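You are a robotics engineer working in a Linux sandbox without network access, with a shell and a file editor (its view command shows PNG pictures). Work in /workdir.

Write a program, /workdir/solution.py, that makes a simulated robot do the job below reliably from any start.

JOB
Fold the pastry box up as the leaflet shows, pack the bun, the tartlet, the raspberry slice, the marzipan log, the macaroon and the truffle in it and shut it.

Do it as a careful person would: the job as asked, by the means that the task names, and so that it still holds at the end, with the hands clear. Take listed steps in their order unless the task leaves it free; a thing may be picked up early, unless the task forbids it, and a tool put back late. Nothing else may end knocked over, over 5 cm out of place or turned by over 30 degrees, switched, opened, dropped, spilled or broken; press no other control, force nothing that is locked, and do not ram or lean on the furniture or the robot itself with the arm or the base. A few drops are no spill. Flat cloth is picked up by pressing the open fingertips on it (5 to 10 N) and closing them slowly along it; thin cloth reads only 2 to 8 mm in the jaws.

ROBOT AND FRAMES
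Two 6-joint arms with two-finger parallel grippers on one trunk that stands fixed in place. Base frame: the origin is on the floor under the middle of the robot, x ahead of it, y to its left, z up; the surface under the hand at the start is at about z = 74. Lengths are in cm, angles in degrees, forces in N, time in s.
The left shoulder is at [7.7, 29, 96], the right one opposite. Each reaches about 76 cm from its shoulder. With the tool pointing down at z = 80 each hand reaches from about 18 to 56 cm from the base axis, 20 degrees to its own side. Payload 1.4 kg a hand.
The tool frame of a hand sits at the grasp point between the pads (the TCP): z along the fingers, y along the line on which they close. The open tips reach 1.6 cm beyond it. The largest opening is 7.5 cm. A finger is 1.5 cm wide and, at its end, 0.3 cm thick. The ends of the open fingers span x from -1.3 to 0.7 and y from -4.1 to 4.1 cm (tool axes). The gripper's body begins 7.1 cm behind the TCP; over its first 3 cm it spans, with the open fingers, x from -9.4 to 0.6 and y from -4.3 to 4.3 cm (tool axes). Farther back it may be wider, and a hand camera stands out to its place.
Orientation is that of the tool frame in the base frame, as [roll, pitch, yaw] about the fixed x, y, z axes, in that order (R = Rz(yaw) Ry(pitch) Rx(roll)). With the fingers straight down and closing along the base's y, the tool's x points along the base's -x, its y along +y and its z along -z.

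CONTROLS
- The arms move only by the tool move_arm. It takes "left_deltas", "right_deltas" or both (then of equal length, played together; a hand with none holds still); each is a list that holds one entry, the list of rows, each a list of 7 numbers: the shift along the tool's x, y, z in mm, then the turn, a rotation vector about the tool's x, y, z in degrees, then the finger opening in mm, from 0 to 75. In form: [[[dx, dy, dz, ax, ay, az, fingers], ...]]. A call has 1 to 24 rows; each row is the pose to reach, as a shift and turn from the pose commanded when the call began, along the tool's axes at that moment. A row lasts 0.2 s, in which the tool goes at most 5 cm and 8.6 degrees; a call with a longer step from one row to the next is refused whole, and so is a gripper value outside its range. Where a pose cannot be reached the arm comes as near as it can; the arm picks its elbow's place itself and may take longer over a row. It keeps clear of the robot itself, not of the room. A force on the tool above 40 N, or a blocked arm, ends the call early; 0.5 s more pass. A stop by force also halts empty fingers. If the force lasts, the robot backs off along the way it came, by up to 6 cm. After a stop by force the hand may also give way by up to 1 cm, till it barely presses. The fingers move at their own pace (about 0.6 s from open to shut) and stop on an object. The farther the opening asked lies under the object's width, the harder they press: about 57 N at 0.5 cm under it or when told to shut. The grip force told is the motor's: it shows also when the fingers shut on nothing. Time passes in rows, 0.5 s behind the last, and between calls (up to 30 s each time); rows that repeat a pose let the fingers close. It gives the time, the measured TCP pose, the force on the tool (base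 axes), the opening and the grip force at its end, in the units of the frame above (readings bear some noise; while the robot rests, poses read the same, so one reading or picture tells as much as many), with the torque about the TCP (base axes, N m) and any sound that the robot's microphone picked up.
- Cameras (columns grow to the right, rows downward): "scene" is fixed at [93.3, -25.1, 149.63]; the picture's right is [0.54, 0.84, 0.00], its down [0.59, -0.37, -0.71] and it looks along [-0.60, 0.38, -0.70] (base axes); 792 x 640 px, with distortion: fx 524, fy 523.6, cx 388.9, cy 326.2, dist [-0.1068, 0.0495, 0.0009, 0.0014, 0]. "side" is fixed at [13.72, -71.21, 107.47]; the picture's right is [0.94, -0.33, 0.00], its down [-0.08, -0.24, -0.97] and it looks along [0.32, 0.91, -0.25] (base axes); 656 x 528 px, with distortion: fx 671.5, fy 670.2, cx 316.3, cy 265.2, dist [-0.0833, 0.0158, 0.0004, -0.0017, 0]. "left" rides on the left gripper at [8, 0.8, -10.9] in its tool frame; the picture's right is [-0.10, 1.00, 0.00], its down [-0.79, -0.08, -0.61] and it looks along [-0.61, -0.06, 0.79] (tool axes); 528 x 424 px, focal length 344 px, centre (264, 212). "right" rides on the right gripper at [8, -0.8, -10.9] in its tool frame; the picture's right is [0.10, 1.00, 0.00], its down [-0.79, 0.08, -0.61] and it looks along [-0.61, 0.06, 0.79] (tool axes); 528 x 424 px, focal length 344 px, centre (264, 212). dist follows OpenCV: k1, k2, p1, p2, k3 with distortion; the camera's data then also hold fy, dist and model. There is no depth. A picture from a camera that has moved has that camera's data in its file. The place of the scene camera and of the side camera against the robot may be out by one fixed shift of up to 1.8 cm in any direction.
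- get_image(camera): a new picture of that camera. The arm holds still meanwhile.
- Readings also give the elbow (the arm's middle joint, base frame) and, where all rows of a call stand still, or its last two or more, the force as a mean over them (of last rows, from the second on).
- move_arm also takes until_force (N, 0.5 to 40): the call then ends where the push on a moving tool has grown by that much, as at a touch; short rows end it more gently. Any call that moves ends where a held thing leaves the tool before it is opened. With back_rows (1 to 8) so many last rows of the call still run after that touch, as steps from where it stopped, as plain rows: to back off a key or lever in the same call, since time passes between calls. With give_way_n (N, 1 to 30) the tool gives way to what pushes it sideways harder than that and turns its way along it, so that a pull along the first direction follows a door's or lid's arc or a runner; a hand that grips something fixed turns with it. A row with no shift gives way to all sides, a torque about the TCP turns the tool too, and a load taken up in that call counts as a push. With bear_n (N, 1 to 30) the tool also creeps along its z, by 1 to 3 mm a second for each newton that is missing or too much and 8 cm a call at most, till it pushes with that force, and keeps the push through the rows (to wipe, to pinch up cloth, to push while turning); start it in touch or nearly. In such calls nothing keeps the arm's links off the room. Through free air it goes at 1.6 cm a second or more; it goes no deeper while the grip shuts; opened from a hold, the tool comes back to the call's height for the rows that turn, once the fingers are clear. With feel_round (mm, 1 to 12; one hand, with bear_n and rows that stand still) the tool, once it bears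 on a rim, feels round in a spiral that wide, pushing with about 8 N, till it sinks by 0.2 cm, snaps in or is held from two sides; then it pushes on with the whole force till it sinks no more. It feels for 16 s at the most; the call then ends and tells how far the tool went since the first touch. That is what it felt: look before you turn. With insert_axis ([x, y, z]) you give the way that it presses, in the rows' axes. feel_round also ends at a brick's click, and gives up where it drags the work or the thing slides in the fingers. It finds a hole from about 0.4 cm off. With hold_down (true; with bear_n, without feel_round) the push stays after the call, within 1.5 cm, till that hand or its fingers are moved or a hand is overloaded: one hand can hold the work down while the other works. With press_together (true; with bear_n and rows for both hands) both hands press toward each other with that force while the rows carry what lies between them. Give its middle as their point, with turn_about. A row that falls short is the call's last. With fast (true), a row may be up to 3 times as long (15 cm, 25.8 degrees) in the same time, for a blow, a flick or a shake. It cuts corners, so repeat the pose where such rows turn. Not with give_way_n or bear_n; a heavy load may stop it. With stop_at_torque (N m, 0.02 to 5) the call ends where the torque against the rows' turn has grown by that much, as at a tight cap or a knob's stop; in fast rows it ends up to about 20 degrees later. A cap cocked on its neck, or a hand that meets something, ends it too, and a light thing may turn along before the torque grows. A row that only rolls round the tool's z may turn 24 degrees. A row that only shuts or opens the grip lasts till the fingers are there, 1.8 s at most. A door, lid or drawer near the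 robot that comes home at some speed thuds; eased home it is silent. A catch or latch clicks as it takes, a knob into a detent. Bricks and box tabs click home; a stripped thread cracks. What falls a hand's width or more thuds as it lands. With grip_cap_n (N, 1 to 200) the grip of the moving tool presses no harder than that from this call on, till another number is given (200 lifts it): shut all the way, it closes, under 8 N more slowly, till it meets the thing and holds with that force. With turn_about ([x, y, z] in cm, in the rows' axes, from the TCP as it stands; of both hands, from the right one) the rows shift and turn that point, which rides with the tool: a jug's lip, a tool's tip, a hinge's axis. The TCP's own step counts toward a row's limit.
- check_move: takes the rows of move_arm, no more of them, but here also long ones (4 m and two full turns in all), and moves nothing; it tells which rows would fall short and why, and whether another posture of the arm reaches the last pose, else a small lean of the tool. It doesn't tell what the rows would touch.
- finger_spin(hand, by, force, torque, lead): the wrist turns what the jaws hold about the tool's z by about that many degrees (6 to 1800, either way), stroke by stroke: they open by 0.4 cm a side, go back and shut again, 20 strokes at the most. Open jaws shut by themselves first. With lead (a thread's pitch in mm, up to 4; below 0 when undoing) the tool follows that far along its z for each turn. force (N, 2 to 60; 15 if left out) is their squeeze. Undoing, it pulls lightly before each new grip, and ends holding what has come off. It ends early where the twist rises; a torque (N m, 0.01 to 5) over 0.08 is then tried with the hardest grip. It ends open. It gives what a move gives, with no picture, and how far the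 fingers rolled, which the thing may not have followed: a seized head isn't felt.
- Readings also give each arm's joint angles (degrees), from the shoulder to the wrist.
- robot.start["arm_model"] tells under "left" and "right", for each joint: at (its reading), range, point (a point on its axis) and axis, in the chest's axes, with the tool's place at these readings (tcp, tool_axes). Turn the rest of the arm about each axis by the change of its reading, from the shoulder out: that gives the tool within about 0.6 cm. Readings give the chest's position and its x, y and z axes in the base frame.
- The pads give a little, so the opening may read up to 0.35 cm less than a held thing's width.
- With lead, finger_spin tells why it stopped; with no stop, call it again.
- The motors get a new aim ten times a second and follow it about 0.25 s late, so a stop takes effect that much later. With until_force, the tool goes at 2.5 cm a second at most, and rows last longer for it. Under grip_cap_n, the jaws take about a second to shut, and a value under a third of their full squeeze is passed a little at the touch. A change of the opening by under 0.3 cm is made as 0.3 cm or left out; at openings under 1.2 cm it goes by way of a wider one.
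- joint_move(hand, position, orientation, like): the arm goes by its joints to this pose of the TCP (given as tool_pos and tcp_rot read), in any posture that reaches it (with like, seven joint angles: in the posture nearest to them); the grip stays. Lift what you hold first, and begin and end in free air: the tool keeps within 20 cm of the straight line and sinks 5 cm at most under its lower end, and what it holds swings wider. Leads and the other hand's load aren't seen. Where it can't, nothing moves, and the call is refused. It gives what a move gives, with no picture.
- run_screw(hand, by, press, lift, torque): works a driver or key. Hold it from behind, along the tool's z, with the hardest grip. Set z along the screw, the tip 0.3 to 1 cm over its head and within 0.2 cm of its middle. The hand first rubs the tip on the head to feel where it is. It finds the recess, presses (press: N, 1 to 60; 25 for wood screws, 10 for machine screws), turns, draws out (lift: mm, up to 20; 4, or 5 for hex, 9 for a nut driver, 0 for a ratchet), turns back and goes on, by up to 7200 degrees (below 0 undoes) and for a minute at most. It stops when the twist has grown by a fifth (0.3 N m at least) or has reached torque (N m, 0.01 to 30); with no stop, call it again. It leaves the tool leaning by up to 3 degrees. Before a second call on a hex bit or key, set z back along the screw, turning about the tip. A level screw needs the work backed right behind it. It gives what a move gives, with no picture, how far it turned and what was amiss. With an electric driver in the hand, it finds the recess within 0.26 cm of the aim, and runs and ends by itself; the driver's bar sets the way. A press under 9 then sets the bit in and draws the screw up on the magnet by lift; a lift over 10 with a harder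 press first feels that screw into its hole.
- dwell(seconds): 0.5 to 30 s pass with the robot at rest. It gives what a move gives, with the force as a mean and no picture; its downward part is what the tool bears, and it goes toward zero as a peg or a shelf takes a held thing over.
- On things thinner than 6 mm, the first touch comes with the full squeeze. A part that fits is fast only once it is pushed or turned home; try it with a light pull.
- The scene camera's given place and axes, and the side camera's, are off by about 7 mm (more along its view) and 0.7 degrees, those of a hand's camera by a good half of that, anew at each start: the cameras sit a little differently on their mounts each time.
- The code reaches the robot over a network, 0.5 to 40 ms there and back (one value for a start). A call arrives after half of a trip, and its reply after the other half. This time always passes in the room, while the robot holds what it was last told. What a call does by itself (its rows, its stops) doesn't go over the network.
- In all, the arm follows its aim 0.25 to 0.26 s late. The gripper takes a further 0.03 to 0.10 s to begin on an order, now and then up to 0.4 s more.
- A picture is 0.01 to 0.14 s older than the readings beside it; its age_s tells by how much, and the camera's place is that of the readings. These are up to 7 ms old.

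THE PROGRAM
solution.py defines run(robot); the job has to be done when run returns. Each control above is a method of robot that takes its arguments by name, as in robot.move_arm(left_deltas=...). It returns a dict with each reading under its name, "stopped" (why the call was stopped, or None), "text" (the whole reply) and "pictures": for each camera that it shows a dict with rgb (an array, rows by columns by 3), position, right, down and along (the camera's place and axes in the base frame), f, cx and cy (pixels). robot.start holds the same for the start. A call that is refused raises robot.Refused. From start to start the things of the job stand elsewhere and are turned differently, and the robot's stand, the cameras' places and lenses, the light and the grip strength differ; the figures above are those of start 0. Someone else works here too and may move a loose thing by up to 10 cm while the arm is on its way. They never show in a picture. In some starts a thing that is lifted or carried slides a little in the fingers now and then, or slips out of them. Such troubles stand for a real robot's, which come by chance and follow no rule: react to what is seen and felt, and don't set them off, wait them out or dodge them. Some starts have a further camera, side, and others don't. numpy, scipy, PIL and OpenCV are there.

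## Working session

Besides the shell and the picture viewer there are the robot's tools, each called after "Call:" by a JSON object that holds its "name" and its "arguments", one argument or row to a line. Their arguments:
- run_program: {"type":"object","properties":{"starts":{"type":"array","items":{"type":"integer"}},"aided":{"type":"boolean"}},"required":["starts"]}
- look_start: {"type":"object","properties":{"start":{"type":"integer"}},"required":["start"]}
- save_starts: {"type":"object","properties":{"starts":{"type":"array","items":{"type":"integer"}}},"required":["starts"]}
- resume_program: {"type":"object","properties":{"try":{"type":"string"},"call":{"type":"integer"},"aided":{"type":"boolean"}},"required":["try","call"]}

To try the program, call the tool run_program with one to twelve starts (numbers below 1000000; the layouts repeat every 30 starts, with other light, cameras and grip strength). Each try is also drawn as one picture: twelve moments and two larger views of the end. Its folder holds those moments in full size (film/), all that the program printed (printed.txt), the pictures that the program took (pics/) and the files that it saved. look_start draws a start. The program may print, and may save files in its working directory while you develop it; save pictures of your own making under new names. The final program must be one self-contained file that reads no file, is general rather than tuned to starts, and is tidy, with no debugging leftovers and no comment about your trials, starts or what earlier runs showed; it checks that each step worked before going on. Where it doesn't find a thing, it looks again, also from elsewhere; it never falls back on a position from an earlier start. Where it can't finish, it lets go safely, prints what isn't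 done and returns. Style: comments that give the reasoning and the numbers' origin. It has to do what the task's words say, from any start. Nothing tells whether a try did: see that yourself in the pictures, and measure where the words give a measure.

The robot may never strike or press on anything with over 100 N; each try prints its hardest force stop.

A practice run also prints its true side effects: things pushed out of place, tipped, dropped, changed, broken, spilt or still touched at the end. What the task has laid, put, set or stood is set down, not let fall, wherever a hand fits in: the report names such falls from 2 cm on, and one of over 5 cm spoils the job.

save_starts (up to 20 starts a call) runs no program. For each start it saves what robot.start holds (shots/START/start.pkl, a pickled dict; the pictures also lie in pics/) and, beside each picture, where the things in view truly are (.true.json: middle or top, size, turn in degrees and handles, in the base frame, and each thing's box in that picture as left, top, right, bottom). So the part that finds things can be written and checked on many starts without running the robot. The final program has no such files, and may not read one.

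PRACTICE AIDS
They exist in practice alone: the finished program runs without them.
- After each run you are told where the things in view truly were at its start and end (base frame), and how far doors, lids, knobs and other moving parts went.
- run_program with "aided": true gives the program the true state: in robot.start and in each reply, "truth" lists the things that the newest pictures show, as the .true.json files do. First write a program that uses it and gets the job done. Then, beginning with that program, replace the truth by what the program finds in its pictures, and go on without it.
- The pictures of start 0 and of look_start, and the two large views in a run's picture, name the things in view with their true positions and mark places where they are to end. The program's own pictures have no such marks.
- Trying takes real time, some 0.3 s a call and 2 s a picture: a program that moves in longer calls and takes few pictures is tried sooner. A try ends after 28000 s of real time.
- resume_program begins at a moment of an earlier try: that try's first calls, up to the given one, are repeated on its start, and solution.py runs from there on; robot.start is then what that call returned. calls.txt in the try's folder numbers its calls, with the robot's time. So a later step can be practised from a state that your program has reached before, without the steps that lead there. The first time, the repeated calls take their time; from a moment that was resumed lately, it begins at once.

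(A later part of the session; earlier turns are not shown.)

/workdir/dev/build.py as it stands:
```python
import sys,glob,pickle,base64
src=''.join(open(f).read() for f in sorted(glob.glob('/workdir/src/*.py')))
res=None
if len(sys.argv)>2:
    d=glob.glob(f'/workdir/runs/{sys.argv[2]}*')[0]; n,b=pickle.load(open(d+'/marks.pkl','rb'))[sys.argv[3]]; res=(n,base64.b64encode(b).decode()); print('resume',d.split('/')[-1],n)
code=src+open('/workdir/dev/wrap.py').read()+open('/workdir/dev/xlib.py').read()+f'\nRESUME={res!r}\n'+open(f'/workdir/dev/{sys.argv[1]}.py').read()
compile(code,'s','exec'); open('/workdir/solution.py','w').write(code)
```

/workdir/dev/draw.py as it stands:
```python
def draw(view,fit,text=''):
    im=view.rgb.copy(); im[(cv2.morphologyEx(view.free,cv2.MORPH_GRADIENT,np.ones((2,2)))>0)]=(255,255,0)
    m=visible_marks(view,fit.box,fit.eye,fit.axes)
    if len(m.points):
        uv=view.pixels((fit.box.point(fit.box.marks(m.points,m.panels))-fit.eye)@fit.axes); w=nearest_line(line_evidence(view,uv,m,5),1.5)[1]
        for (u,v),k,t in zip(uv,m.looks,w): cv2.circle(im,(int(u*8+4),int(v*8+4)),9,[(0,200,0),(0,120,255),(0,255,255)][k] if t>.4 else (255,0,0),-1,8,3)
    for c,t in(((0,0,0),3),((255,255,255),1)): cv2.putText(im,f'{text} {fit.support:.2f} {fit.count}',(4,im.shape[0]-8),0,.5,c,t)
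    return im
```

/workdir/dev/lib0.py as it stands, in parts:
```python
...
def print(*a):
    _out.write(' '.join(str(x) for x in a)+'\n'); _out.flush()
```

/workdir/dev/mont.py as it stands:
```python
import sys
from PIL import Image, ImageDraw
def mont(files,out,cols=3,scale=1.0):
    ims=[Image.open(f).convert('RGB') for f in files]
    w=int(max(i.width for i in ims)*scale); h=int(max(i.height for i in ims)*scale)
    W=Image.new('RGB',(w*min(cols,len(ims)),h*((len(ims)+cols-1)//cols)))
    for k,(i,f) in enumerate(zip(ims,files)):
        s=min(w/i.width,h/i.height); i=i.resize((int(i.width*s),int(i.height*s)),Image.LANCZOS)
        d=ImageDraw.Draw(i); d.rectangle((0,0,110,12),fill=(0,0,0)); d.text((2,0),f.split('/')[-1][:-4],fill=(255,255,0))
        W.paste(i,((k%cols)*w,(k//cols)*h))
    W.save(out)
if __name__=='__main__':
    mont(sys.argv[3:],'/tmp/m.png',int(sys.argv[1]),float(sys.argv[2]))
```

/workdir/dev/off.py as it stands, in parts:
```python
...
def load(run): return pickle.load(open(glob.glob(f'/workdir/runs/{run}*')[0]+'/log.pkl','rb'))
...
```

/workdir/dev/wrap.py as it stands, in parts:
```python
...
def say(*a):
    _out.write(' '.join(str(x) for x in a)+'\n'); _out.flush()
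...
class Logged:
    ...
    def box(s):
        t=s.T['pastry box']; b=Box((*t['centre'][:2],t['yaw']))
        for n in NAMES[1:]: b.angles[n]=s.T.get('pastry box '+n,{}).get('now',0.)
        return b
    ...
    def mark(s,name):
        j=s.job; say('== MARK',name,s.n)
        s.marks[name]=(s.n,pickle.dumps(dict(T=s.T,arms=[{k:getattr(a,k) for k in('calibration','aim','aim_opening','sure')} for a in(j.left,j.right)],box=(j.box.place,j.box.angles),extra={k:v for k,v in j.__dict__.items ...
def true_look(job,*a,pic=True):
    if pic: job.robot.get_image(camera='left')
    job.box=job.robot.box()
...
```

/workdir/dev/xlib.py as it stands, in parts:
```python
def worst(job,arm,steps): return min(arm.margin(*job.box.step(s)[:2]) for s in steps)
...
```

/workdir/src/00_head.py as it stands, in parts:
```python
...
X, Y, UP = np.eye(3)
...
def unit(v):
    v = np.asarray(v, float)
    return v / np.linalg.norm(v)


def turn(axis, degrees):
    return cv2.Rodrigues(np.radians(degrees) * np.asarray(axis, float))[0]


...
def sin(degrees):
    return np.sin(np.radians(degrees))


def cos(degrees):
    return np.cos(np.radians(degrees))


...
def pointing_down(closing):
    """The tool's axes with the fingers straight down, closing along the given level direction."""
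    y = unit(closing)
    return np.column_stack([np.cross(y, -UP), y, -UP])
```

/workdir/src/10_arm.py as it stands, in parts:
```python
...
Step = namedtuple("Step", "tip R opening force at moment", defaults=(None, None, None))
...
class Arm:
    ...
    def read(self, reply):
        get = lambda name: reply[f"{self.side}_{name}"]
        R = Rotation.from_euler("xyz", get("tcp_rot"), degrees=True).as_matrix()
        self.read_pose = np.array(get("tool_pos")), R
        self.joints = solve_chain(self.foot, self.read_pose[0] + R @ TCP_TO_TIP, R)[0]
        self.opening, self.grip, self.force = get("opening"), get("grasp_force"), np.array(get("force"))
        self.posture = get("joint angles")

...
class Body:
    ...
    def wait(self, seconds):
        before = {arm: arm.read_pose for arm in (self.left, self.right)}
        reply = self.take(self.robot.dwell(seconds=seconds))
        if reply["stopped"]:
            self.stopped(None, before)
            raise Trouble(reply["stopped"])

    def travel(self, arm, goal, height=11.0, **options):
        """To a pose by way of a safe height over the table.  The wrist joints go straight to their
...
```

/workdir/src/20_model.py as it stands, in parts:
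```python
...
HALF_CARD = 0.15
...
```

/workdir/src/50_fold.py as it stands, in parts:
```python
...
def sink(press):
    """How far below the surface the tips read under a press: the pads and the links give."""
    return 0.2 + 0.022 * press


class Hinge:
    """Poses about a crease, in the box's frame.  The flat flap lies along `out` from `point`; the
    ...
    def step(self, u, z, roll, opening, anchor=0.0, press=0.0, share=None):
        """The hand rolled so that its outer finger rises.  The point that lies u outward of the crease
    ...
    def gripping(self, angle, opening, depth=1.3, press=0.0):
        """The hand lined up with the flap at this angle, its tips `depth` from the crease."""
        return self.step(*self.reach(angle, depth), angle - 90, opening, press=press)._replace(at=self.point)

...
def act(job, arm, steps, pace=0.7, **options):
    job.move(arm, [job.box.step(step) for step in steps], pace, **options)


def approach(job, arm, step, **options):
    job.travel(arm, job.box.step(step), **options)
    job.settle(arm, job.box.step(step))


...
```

Call:
{"name": "resume_program", "arguments": {
  "try": "048_start13",
  "call": 428,
  "aided": true
}}

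```text
start 13: the program ran to its end; ended at 1014 s after 13 calls; force stops 0; side effects: gift is still touched; picture: runs/049_start13/film.png
truly, at the start (base frame, cm): pastry box middle [45.7, 24.9, 74.1], turned -1.0 degrees; bun middle [53.2, -25.6, 75.8], turned 120.0 degrees; pastry box inside top [45.7, 25.0, 74.3], turned -1.0 degrees; tartlet middle [48.4, -17.3, 75.6], turned 120.0 degrees; raspberry slice middle [60.6, -21.3, 75.7], turned 120.0 degrees; marzipan log middle [55.7, -13.0, 75.9], turned 120.0 degrees; macaroon middle [67.9, -17.0, 75.9], turned 120.0 degrees; truffle middle [63.1, -8.7, 75.9], turned 120.0 degrees; pastry box left front ear middle [33.9, 14.4, 74.1], turned to -0.0 degrees (shut 90.0, open 0.0); pastry box inner wall middle [45.3, 8.9, 74.1], turned to -0.0 degrees (shut 90.0, open 0.0); pastry box wall top middle [45.3, 11.5, 74.1], turned to -0.0 degrees (shut 90.0, open 0.0); pastry box front wall middle [45.4, 14.3, 74.1], turned to -0.0 degrees (shut 90.0, open 0.0); pastry box left side middle [34.1, 25.2, 74.1], turned to 0.0 degrees (shut 90.0, open 0.0); pastry box right front ear middle [57.0, 13.8, 74.1], turned to -0.0 degrees (shut 90.0, open 0.0); pastry box left back ear middle [34.4, 35.7, 74.1], turned to 0.0 degrees (shut 90.0, open 0.0); pastry box right side middle [57.2, 24.6, 74.1], turned to 0.0 degrees (shut 90.0, open 0.0)
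truly, at the end (base frame, cm): pastry box middle [35.2, 20.3, 74.1], turned 0.0 degrees; bun middle [53.2, -25.6, 75.8], turned 120.0 degrees; pastry box inside top [35.2, 20.5, 74.3], turned 0.0 degrees; tartlet middle [48.4, -17.3, 75.6], turned 120.0 degrees; raspberry slice middle [60.6, -21.3, 75.7], turned 120.0 degrees; marzipan log middle [55.7, -13.0, 75.9], turned 120.0 degrees; macaroon middle [67.9, -17.0, 75.9], turned 120.0 degrees; truffle middle [63.1, -8.7, 75.9], turned 120.0 degrees; pastry box inner wall middle [35.2, 12.8, 76.7], turned to 97.7 degrees (shut 90.0, open 0.0); pastry box front wall middle [35.2, 12.1, 76.6], turned to 89.5 degrees (shut 90.0, open 0.0); pastry box wall top middle [35.2, 12.4, 79.0], turned to 81.3 degrees (shut 90.0, open 0.0); pastry box right side middle [44.4, 20.3, 76.6], turned to 88.6 degrees (shut 90.0, open 0.0); pastry box left side middle [26.1, 20.3, 76.6], turned to 90.1 degrees (shut 90.0, open 0.0); pastry box lid flap middle [35.1, 46.9, 82.6], turned to 70.6 degrees (shut 90.0, open 0.0); pastry box left back ear middle [28.7, 28.5, 76.5], turned to 80.6 degrees (shut 90.0, open 0.0); pastry box right back ear middle [41.8, 28.9, 76.6], turned to 74.2 degrees (shut 90.0, open 0.0)
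truly, parts that move: pastry box left front ear turns from 90 (shut) to 0 (open) degrees: -0 at the start, -0 to -0 on the way, -0 at the end; pastry box inner wall turns from 90 (shut) to 0 (open) degrees: -0 at the start, -0 to 98.2 on the way, 97.7 at the end; pastry box wall top turns from 90 (shut) to 0 (open) degrees: -0 at the start, -0 to 81.3 on the way, 81.3 at the end; pastry box front wall turns from 90 (shut) to 0 (open) degrees: -0 at the start, -0 to 89.5 on the way, 89.5 at the end; pastry box left side turns from 90 (shut) to 0 (open) degrees: 0 at the start, 0 to 90.9 on the way, 90.1 at the end; pastry box right front ear turns from 90 (shut) to 0 (open) degrees: -0 at the start, -0 to -0 on the way, -0 at the end; pastry box left back ear turns from 90 (shut) to 0 (open) degrees: 0 at the start, 0 to 80.8 on the way, 80.6 at the end; pastry box right side turns from 90 (shut) to 0 (open) degrees: 0 at the start, 0 to 89 on the way, 88.6 at the end
```

```bash
cd /workdir && cat runs/049*/out.txt; python dev/mont.py 2 1 runs/049*/pics/*_scene.png
```

```text
m 16.005128584500028
430 r 0.5,-2.5,2.22 z0,22 o0.00 g44 f5,5,0 F=90 T=81 I=98 LF=82 rS=89 rFE=90 rBE=72 rW=83 lS=90 lFE=90 lBE=80 lW=79 @35.2,20.0,0.0 t0
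431 r 0.1,-2.7,1.87 z-0,22 o0.00 g44 f-2,-3,0
432 r 0.1,-2.9,-0.14 z-0,21 o0.00 g44 f-5,-6,14
m 13.958355184397307
433 l -0.0,29.3,6.40 z0,-7 o4.00 g0 f-3,-3,2
434 l -0.2,29.0,5.80 z-0,-8 o4.00 g0 f5,2,-3
435 l -0.0,28.5,2.03 z0,-8 o0.22 g58 f1,1,1 LF=81
436 l 0.5,25.9,9.94 z0,16 o0.22 g58 f-0,1,-1 L=14 LF=79 @35.1,20.0,1.0 t0
437 l 0.2,19.2,16.08 z-0,39 o0.22 g58 f-6,4,-4 L=45 LF=70 @35.0,20.1,1.0 t1
438 l 0.3,14.6,18.97 z0,40 o0.22 g58 f-6,4,-5 L=59 LF=52 @35.1,20.2,1.0 t4
439 l 0.3,14.6,19.02 z0,40 o0.22 g58 f-2,2,-4
440 l -0.1,20.6,17.84 z-1,29 o4.00 g0 f-6,1,-2 LF=71 rBE=74 @35.2,20.3,0.0 t0
== MARK lifted 440
m -7.769299353806975
   NOTE 441 ['left hand out of reach, approached as far as the arm can: row 17 (row 17: joint 4 at its end (1 is at the shoulder); short by 0.2 cm and 5.0 degrees)']
441 l 0.1,29.0,19.44 z21,-37 o0.00 g44 f-5,-8,-3
Traceback (most recent call last):
  File "solution.py", line 978, in run
    try: main(job)
         ~~~~^^^^^
  File "solution.py", line 1030, in main
    job.travel(L,job.box.step(Hinge((0,0,0),Y,1).step(29,19,-58,0)),height=20)
    ~~~~~~~~~~^^^^^^^^^^^^^^^^^^^^^^^^^^^^^^^^^^^^^^^^^^^^^^^^^^^^^^^^^^^^^^^^
  File "solution.py", line 309, in travel
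    self.move(arm, steps + [goal], pace=1, **options)
    ~~~~~~~~~^^^^^^^^^^^^^^^^^^^^^^^^^^^^^^^^^^^^^^^^
  File "solution.py", line 246, in move
    raise Trouble(f"the {arm.side} hand fell short of a pose")
<run_path>.Trouble: the left hand fell short of a pose
Traceback (most recent call last):
  File "/workdir/dev/mont.py", line 13, in <module>
    mont(sys.argv[3:],'/tmp/m.png',int(sys.argv[1]),float(sys.argv[2]))
    ~~~~^^^^^^^^^^^^^^^^^^^^^^^^^^^^^^^^^^^^^^^^^^^^^^^^^^^^^^^^^^^^^^^
  File "/workdir/dev/mont.py", line 4, in mont
    ims=[Image.open(f).convert('RGB') for f in files]
         ~~~~~~~~~~^^^
FileNotFoundError: [Errno 2] No such file or directory: 'runs/049*/pics/*_scene.png'
```

View /tmp/m.png

```text
The path /tmp/m.png does not exist. Please provide a valid path.
```

```bash
cd /workdir && cat > /tmp/a.py <<'E'
exec(open('dev/off.py').read())
import sys
for n,name,k,rep,state,T in load(sys.argv[1]):
    t=rep.get('truth') or []
    t=t if isinstance(t,list) else t['things']
    if n>=int(sys.argv[2]): print(n,{x['name'][11:]:x.get('now') for x in t if 'now' in x})
E
python /tmp/a.py 049 435; ls runs/049*/film; python dev/mont.py 2 1.0 runs/049*/film/0[89]*.png
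```

```text
435 {'lid flap': 81.0, 'inner wall': 97.8, 'front wall': 89.5, 'wall top': 81.3, 'lid': -0.0, 'right side': 88.8, 'left side': 90.4, 'right lid wing': 82.6}
436 {'lid flap': 79.0, 'inner wall': 97.8, 'front wall': 89.5, 'wall top': 81.3, 'lid': 14.4, 'right side': 88.7, 'left side': 90.4, 'right lid wing': 82.6}
437 {'lid flap': 69.6, 'inner wall': 97.8, 'front wall': 89.5, 'wall top': 81.3, 'right side': 88.5, 'lid': 45.4, 'left side': 90.3, 'right lid wing': 82.6}
438 {'lid flap': 52.5, 'inner wall': 97.8, 'front wall': 89.5, 'wall top': 81.3, 'right side': 88.4, 'left side': 90.2, 'lid': 59.4, 'right lid wing': 82.6}
439 {'lid flap': 52.4, 'inner wall': 97.8, 'front wall': 89.5, 'wall top': 81.3, 'right side': 88.5, 'left side': 90.2, 'lid': 59.0, 'right lid wing': 82.6}
440 {'inner wall': 97.8, 'front wall': 89.5, 'wall top': 81.3, 'right side': 88.6, 'left side': 90.2, 'lid flap': 70.6, 'left back ear': 80.6, 'right back ear': 74.2}
441 {'inner wall': 97.7, 'front wall': 89.5, 'wall top': 81.3, 'right side': 88.6, 'left side': 90.1, 'lid flap': 70.6, 'left back ear': 80.6, 'right back ear': 74.2}
00_666s.png
01_703s.png
02_703s.png
03_742s.png
04_784s.png
05_827s.png
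06_827s.png
07_871s.png
08_918s.png
09_970s.png
10_970s.png
11_1014s.png
```

View /tmp/m.png

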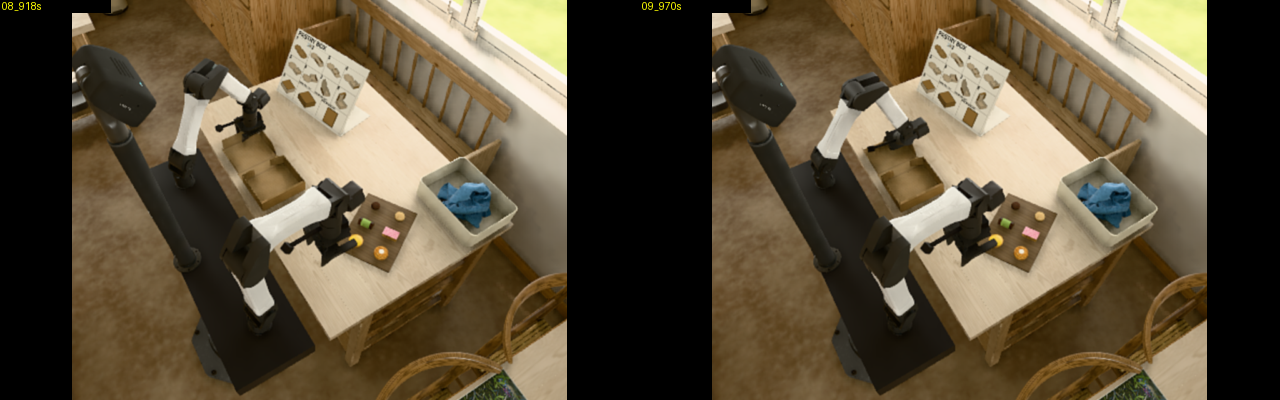

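```bash
cd /workdir && cat > dev/x3.py <<'E'
def ear2(sx, sy, flip, angle, z, opening, at):
    corner, along = np.array([9.15 * sx, 7.82 * sy, 0]), turn(UP, angle * sx * sy) @ (sy * Y)
    return Step(corner + along * at + z * UP, pointing_down(flip * np.cross(UP, along)), opening)
def main(job):
    L=job.left; R=job.right; r=job.robot; true_look(job)
    hold=lambda z,press=0: Hinge((0,0,0),-Y,-1).step(2.5,z,-22,0,0,press)
    approach(job,R,hold(2)); act(job,R,[hold(.2),hold(HALF_CARD-sink(15),15)],0.3)
    for sx,n in((1,'right back ear'),(-1,'left back ear')):
        a0=job.box.angles[n]
        sc=[worst(job,L,[ear2(sx,1,f,a,2.5,0,3.4) for a in np.linspace(a0,165,12)]) for f in(1,-1)]; say(n,sc); f=1 if sc[0]>3 else -1
        p=lambda a,z,o: ear2(sx,1,f,a,z,o,3.4 if f>0 else 4.8)
        approach(job,L,p(a0,7,3)); act(job,L,[p(a0,2.6,3)]+[p(a0,2.6,0)]*4)
        for a,b in((a0,135),(135,150),(150,165)): act(job,L,[p(x,2.6,0) for x in np.linspace(a,b,5)]); r.get_image(camera='left'); job.wait(.5)
        job.wait(8)
        act(job,L,[p(x,2.6,0) for x in np.linspace(165,95,7)]+[p(95,2.6,2.5)]*3+[p(92,9,2.5)]); true_look(job); job.wait(.5)
    r.mark('ears2')
E
python dev/build.py x3 048 'lid flap'
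```

```text
resume 048_start13 428
```

Call:
{"name": "resume_program", "arguments": {
  "try": "048_start13",
  "call": 428,
  "aided": true
}}

```text
start 13: the program ran to its end; ended at 1004 s after 14 calls; force stops 0; side effects: gift is still touched; gift right back ear is still touched; picture: runs/050_start13/film.png
truly, at the start (base frame, cm): pastry box middle [45.7, 24.9, 74.1], turned -1.0 degrees; bun middle [53.2, -25.6, 75.8], turned 120.0 degrees; pastry box inside top [45.7, 25.0, 74.3], turned -1.0 degrees; tartlet middle [48.4, -17.3, 75.6], turned 120.0 degrees; raspberry slice middle [60.6, -21.3, 75.7], turned 120.0 degrees; marzipan log middle [55.7, -13.0, 75.9], turned 120.0 degrees; macaroon middle [67.9, -17.0, 75.9], turned 120.0 degrees; truffle middle [63.1, -8.7, 75.9], turned 120.0 degrees; pastry box left front ear middle [33.9, 14.4, 74.1], turned to -0.0 degrees (shut 90.0, open 0.0); pastry box inner wall middle [45.3, 8.9, 74.1], turned to -0.0 degrees (shut 90.0, open 0.0); pastry box wall top middle [45.3, 11.5, 74.1], turned to -0.0 degrees (shut 90.0, open 0.0); pastry box front wall middle [45.4, 14.3, 74.1], turned to -0.0 degrees (shut 90.0, open 0.0); pastry box left side middle [34.1, 25.2, 74.1], turned to 0.0 degrees (shut 90.0, open 0.0); pastry box right front ear middle [57.0, 13.8, 74.1], turned to -0.0 degrees (shut 90.0, open 0.0); pastry box left back ear middle [34.4, 35.7, 74.1], turned to 0.0 degrees (shut 90.0, open 0.0); pastry box right side middle [57.2, 24.6, 74.1], turned to 0.0 degrees (shut 90.0, open 0.0)
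truly, at the end (base frame, cm): pastry box middle [35.2, 20.0, 74.1], turned 0.0 degrees; bun middle [53.2, -25.6, 75.8], turned 120.0 degrees; pastry box inside top [35.2, 20.2, 74.3], turned 0.0 degrees; tartlet middle [48.4, -17.3, 75.6], turned 120.0 degrees; raspberry slice middle [60.6, -21.3, 75.7], turned 120.0 degrees; marzipan log middle [55.7, -13.0, 75.9], turned 120.0 degrees; macaroon middle [67.9, -17.0, 75.9], turned 120.0 degrees; truffle middle [63.1, -8.7, 75.9], turned 120.0 degrees; pastry box right back ear middle [43.3, 25.4, 76.6], turned to 157.3 degrees (shut 90.0, open 0.0); pastry box inner wall middle [35.2, 12.5, 76.7], turned to 97.8 degrees (shut 90.0, open 0.0); pastry box right side middle [44.3, 20.1, 76.6], turned to 89.1 degrees (shut 90.0, open 0.0); pastry box front wall middle [35.2, 11.8, 76.6], turned to 89.5 degrees (shut 90.0, open 0.0); pastry box wall top middle [35.2, 12.1, 79.0], turned to 81.3 degrees (shut 90.0, open 0.0); pastry box left side middle [26.0, 19.9, 76.6], turned to 90.4 degrees (shut 90.0, open 0.0); pastry box back wall middle [35.1, 30.6, 74.1], turned to 0.1 degrees (shut 90.0, open 0.0); pastry box left back ear middle [28.6, 28.2, 76.5], turned to 80.2 degrees (shut 90.0, open 0.0)
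truly, parts that move: pastry box left front ear turns from 90 (shut) to 0 (open) degrees: -0 at the start, -0 to -0 on the way, -0 at the end; pastry box inner wall turns from 90 (shut) to 0 (open) degrees: -0 at the start, -0 to 97.8 on the way, 97.8 at the end; pastry box wall top turns from 90 (shut) to 0 (open) degrees: -0 at the start, -0 to 81.3 on the way, 81.3 at the end; pastry box front wall turns from 90 (shut) to 0 (open) degrees: -0 at the start, -0 to 89.5 on the way, 89.5 at the end; pastry box left side turns from 90 (shut) to 0 (open) degrees: 0 at the start, 0 to 90.4 on the way, 90.4 at the end; pastry box right front ear turns from 90 (shut) to 0 (open) degrees: -0 at the start, -0 to -0 on the way, -0 at the end; pastry box left back ear turns from 90 (shut) to 0 (open) degrees: 0 at the start, 0 to 80.2 on the way, 80.2 at the end; pastry box right side turns from 90 (shut) to 0 (open) degrees: 0 at the start, 0 to 89.1 on the way, 89.1 at the end
```

```bash
cd /workdir && cat runs/050*/out.txt
```

```text
430 r 0.5,-2.6,2.21 z0,22 o0.00 g45 f0,2,-1 F=90 T=81 I=98 LF=82 rS=89 rFE=90 rBE=72 rW=83 lS=90 lFE=90 lBE=80 lW=79 @35.2,20.0,0.0 t0
431 r 0.3,-2.5,2.05 z0,22 o0.00 g45 f-7,-8,0
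432 r 0.1,-2.8,-0.19 z0,21 o0.00 g44 f1,0,17
right back ear [np.float64(-59.96452929674068), np.float64(39.13639995503644)]
433 l 5.0,9.3,7.37 z0,-0 o3.01 g0 f2,0,1
434 l 4.6,9.3,6.95 z-0,-0 o3.01 g0 f-3,1,0
435 l 4.9,9.3,2.60 z0,-0 o0.22 g58 f0,-1,2 rBE=71
436 l 5.9,4.6,2.64 z0,1 o0.22 g58 f3,-0,-4 rBE=134
438 l 5.9,4.6,2.60 z0,1 o0.22 g58 f3,0,-1
439 l 6.8,4.0,2.56 z0,1 o0.22 g58 f-8,0,1 rBE=149
441 l 6.8,4.0,2.59 z0,1 o0.22 g58 f-2,0,-1
   NOTE 442 ['left hand out of reach, approached as far as the arm can: row 4 (row 4: the arm would meet the other arm; short by 0.2 cm and 3.0 degrees)']
442 l 7.4,3.7,2.56 z0,1 o0.22 g58 f-1,0,0 rBE=157
Traceback (most recent call last):
  File "solution.py", line 978, in run
    try: main(job)
         ~~~~^^^^^
  File "solution.py", line 1026, in main
    for a,b in((a0,135),(135,150),(150,165)): act(job,L,[p(x,2.6,0) for x in np.linspace(a,b,5)]); r.get_image(camera='left'); job.wait(.5)
                                              ~~~^^^^^^^^^^^^^^^^^^^^^^^^^^^^^^^^^^^^^^^^^^^^^^^^
  File "solution.py", line 742, in act
    job.move(arm, [job.box.step(step) for step in steps], pace, **options)
    ~~~~~~~~^^^^^^^^^^^^^^^^^^^^^^^^^^^^^^^^^^^^^^^^^^^^^^^^^^^^^^^^^^^^^^
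  File "solution.py", line 246, in move
    raise Trouble(f"the {arm.side} hand fell short of a pose")
<run_path>.Trouble: the left hand fell short of a pose
```

```bash
cd /workdir
cat > dev/x4.py <<'E'
def back(a): return np.array([0,cos(a),sin(a)])
def hand(d,hint):
    z=unit(d); x=unit(hint-z*(z@hint)); return np.column_stack([x,np.cross(z,x),z])
hold=lambda z,press=0: Hinge((0,0,0),-Y,-1).step(2.5,z,-22,0,0,press)
def push(b,l,elev,s=10,gap=0):
    p=8.15*Y+4.8*back(b)+s*back(b+l)+(HALF_CARD+.2+gap)*back(b+l-90)
    return Step(p,hand(-back(elev)+.55*X,-X),0)
E
cp dev/x4.py /tmp/x4.py; cat >> /tmp/x4.py <<'E'
def ear2(sx, sy, flip, angle, z, opening, at):
    corner, along = np.array([9.15 * sx, 7.82 * sy, 0]), turn(UP, angle * sx * sy) @ (sy * Y)
    return Step(corner + along * at + z * UP, pointing_down(flip * np.cross(UP, along)), opening)
def main(job):
    L=job.left; R=job.right; r=job.robot; true_look(job); r.verbose=False
    approach(job,R,hold(2)); act(job,R,[hold(.2),hold(HALF_CARD-sink(15),15)],0.3)
    for sx,n in((1,'right back ear'),(-1,'left back ear')):
        a0=job.box.angles[n]
        sc=[worst(job,L,[ear2(sx,1,f,a,2.5,0,3.4) for a in np.linspace(a0,152,12)]) for f in(1,-1)]; say(n,sc); f=1 if sc[0]>3 else -1
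        p=lambda a,z,o: ear2(sx,1,f,a,z,o,3.4 if f>0 else 4.8)
        approach(job,L,p(a0,7,3)); act(job,L,[p(a0,2.6,3)]+[p(a0,2.6,0)]*4+[p(x,2.6,0) for x in np.linspace(a0,153,10)])
        job.wait(8)
        act(job,L,[p(x,2.6,0) for x in np.linspace(153,92,7)]+[p(92,2.6,2.5)]*3+[p(92,9,2.5)]); true_look(job)
    r.mark('ears2'); r.verbose=True
    def grip(b,ang,o,d=2.0): return Hinge(8.15*Y+20.15*back(b),Y,1).gripping(ang,o,d)
    approach(job,L,grip(0,82,4,6)); act(job,L,[grip(0,82,4)]+[grip(0,82,0)]*4)
    for b0,b1 in ((0,25),(25,50),(50,65)): act(job,L,[grip(b,min(82+b,138),0) for b in np.linspace(b0,b1,5)],0.5)
    job.wait(5)
    act(job,L,[grip(b,min(82+b,138),0) for b in np.linspace(65,37,6)]+[grip(37,119,4)]*2+[grip(37,119,4,7)]); r.get_image(camera='left'); job.wait(.5); r.mark('lifted')
    say('m',[worst(job,L,[s]) for s in(push(37,0,25,gap=3),push(92,0,35),push(92,90,65))])
    far=push(37,0,25)._replace(tip=np.array([0,30,19.]))
    job.travel(L,job.box.step(far),height=20)
    act(job,L,[far._replace(tip=np.array([0,29,10.])),push(37,0,25,gap=2)])
    for b0,b1 in ((37,65),(65,92)): act(job,L,[push(b,0,25+(b-37)*.2) for b in np.linspace(b0,b1,5)],0.3)
    job.wait(4); r.get_image(camera='scene'); r.mark('up')
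E
cp /tmp/x4.py dev/x3.py; python dev/build.py x3 048 'lid flap'
```

```text
resume 048_start13 428
```

Call:
{"name": "resume_program", "arguments": {
  "try": "048_start13",
  "call": 428,
  "aided": true
}}

```text
start 13: the program ran to its end; ended at 1064 s after 30 calls; force stops 0; side effects: gift is still touched; picture: runs/051_start13/film.png
truly, at the start (base frame, cm): pastry box middle [45.7, 24.9, 74.1], turned -1.0 degrees; bun middle [53.2, -25.6, 75.8], turned 120.0 degrees; pastry box inside top [45.7, 25.0, 74.3], turned -1.0 degrees; tartlet middle [48.4, -17.3, 75.6], turned 120.0 degrees; raspberry slice middle [60.6, -21.3, 75.7], turned 120.0 degrees; marzipan log middle [55.7, -13.0, 75.9], turned 120.0 degrees; macaroon middle [67.9, -17.0, 75.9], turned 120.0 degrees; truffle middle [63.1, -8.7, 75.9], turned 120.0 degrees; pastry box left front ear middle [33.9, 14.4, 74.1], turned to -0.0 degrees (shut 90.0, open 0.0); pastry box inner wall middle [45.3, 8.9, 74.1], turned to -0.0 degrees (shut 90.0, open 0.0); pastry box wall top middle [45.3, 11.5, 74.1], turned to -0.0 degrees (shut 90.0, open 0.0); pastry box front wall middle [45.4, 14.3, 74.1], turned to -0.0 degrees (shut 90.0, open 0.0); pastry box left side middle [34.1, 25.2, 74.1], turned to 0.0 degrees (shut 90.0, open 0.0); pastry box right front ear middle [57.0, 13.8, 74.1], turned to -0.0 degrees (shut 90.0, open 0.0); pastry box left back ear middle [34.4, 35.7, 74.1], turned to 0.0 degrees (shut 90.0, open 0.0); pastry box right side middle [57.2, 24.6, 74.1], turned to 0.0 degrees (shut 90.0, open 0.0)
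truly, at the end (base frame, cm): pastry box middle [35.1, 20.1, 74.1], turned 1.0 degrees; bun middle [53.2, -25.6, 75.8], turned 120.0 degrees; pastry box inside top [35.1, 20.3, 74.3], turned 1.0 degrees; tartlet middle [48.4, -17.3, 75.6], turned 120.0 degrees; raspberry slice middle [60.6, -21.3, 75.7], turned 120.0 degrees; marzipan log middle [55.7, -13.0, 75.9], turned 120.0 degrees; macaroon middle [67.9, -17.0, 75.9], turned 120.0 degrees; truffle middle [63.1, -8.7, 75.9], turned 120.0 degrees; pastry box inner wall middle [35.2, 12.7, 76.7], turned to 97.6 degrees (shut 90.0, open 0.0); pastry box front wall middle [35.2, 12.0, 76.6], turned to 89.5 degrees (shut 90.0, open 0.0); pastry box wall top middle [35.2, 12.3, 79.0], turned to 81.4 degrees (shut 90.0, open 0.0); pastry box right side middle [44.3, 20.3, 76.6], turned to 88.9 degrees (shut 90.0, open 0.0); pastry box left side middle [26.0, 20.0, 76.6], turned to 90.2 degrees (shut 90.0, open 0.0); pastry box right back ear middle [41.5, 28.0, 76.6], turned to 90.6 degrees (shut 90.0, open 0.0); pastry box left back ear middle [28.6, 27.8, 76.5], turned to 90.9 degrees (shut 90.0, open 0.0); pastry box lid flap middle [34.8, 47.2, 82.1], turned to 81.4 degrees (shut 90.0, open 0.0)
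truly, parts that move: pastry box left front ear turns from 90 (shut) to 0 (open) degrees: -0 at the start, -0 to -0 on the way, -0 at the end; pastry box inner wall turns from 90 (shut) to 0 (open) degrees: -0 at the start, -0 to 97.8 on the way, 97.6 at the end; pastry box wall top turns from 90 (shut) to 0 (open) degrees: -0 at the start, -0 to 81.4 on the way, 81.4 at the end; pastry box front wall turns from 90 (shut) to 0 (open) degrees: -0 at the start, -0 to 89.5 on the way, 89.5 at the end; pastry box left side turns from 90 (shut) to 0 (open) degrees: 0 at the start, 0 to 90.4 on the way, 90.2 at the end; pastry box right front ear turns from 90 (shut) to 0 (open) degrees: -0 at the start, -0 to -0 on the way, -0 at the end; pastry box left back ear turns from 90 (shut) to 0 (open) degrees: 0 at the start, 0 to 152.4 on the way, 90.9 at the end; pastry box right side turns from 90 (shut) to 0 (open) degrees: 0 at the start, 0 to 89 on the way, 88.9 at the end
```

```bash
cd /workdir && cat runs/051*/out.txt
```

```text
right back ear [np.float64(-63.72327110275265), np.float64(45.895603369723915)]
left back ear [np.float64(33.001525508564036), np.float64(-60.036712677555045)]
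== MARK ears2 446
447 l 0.1,29.3,6.53 z0,-7 o4.00 g0 f1,0,2 F=90 T=81 I=98 LF=82 rS=89 rFE=90 rBE=91 rW=83 lS=90 lFE=90 lBE=91 lW=79 @35.2,20.0,0.0 t0
448 l -0.0,29.0,5.87 z-0,-8 o4.00 g0 f2,2,-0
449 l 0.0,28.6,2.26 z0,-8 o0.19 g58 f-1,-0,1
450 l 0.2,25.8,10.11 z0,16 o0.19 g58 f-0,1,-1 L=11 LF=80
451 l 0.4,19.7,16.70 z1,41 o0.19 g58 f4,1,-2 L=13 @35.1,20.1,1.0 t0
452 l 0.4,15.3,19.32 z1,48 o0.19 g58 f0,2,-0 LF=72
453 l 0.4,15.3,19.34 z1,48 o0.19 g58 f0,2,-1 L=12
454 l 0.4,21.0,18.11 z0,29 o4.00 g0 f4,0,-2 LF=81
456 l 0.4,20.9,18.11 z0,29 o4.00 g0 f0,0,-2
== MARK lifted 456
m [np.float64(12.087379897798792), np.float64(28.33585301820819), np.float64(21.183260442887097)]
457 l 1.8,32.1,19.54 z44,-38 o0.00 g45 f-1,-3,-0 B=18
   NOTE 458 ['left hand out of reach, approached as far as the arm can: row 1 (row 1: joint 4 at its end (1 is at the shoulder); short by 0.1 cm and 4.0 degrees)']
458 l 1.8,31.8,19.37 z43,-39 o0.00 g45 f-2,-6,-1
Traceback (most recent call last):
  File "solution.py", line 978, in run
    try: main(job)
         ~~~~^^^^^
  File "solution.py", line 1042, in main
    job.travel(L,job.box.step(far),height=20)
    ~~~~~~~~~~^^^^^^^^^^^^^^^^^^^^^^^^^^^^^^^
  File "solution.py", line 309, in travel
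    self.move(arm, steps + [goal], pace=1, **options)
    ~~~~~~~~~^^^^^^^^^^^^^^^^^^^^^^^^^^^^^^^^^^^^^^^^
  File "solution.py", line 246, in move
    raise Trouble(f"the {arm.side} hand fell short of a pose")
<run_path>.Trouble: the left hand fell short of a pose
```

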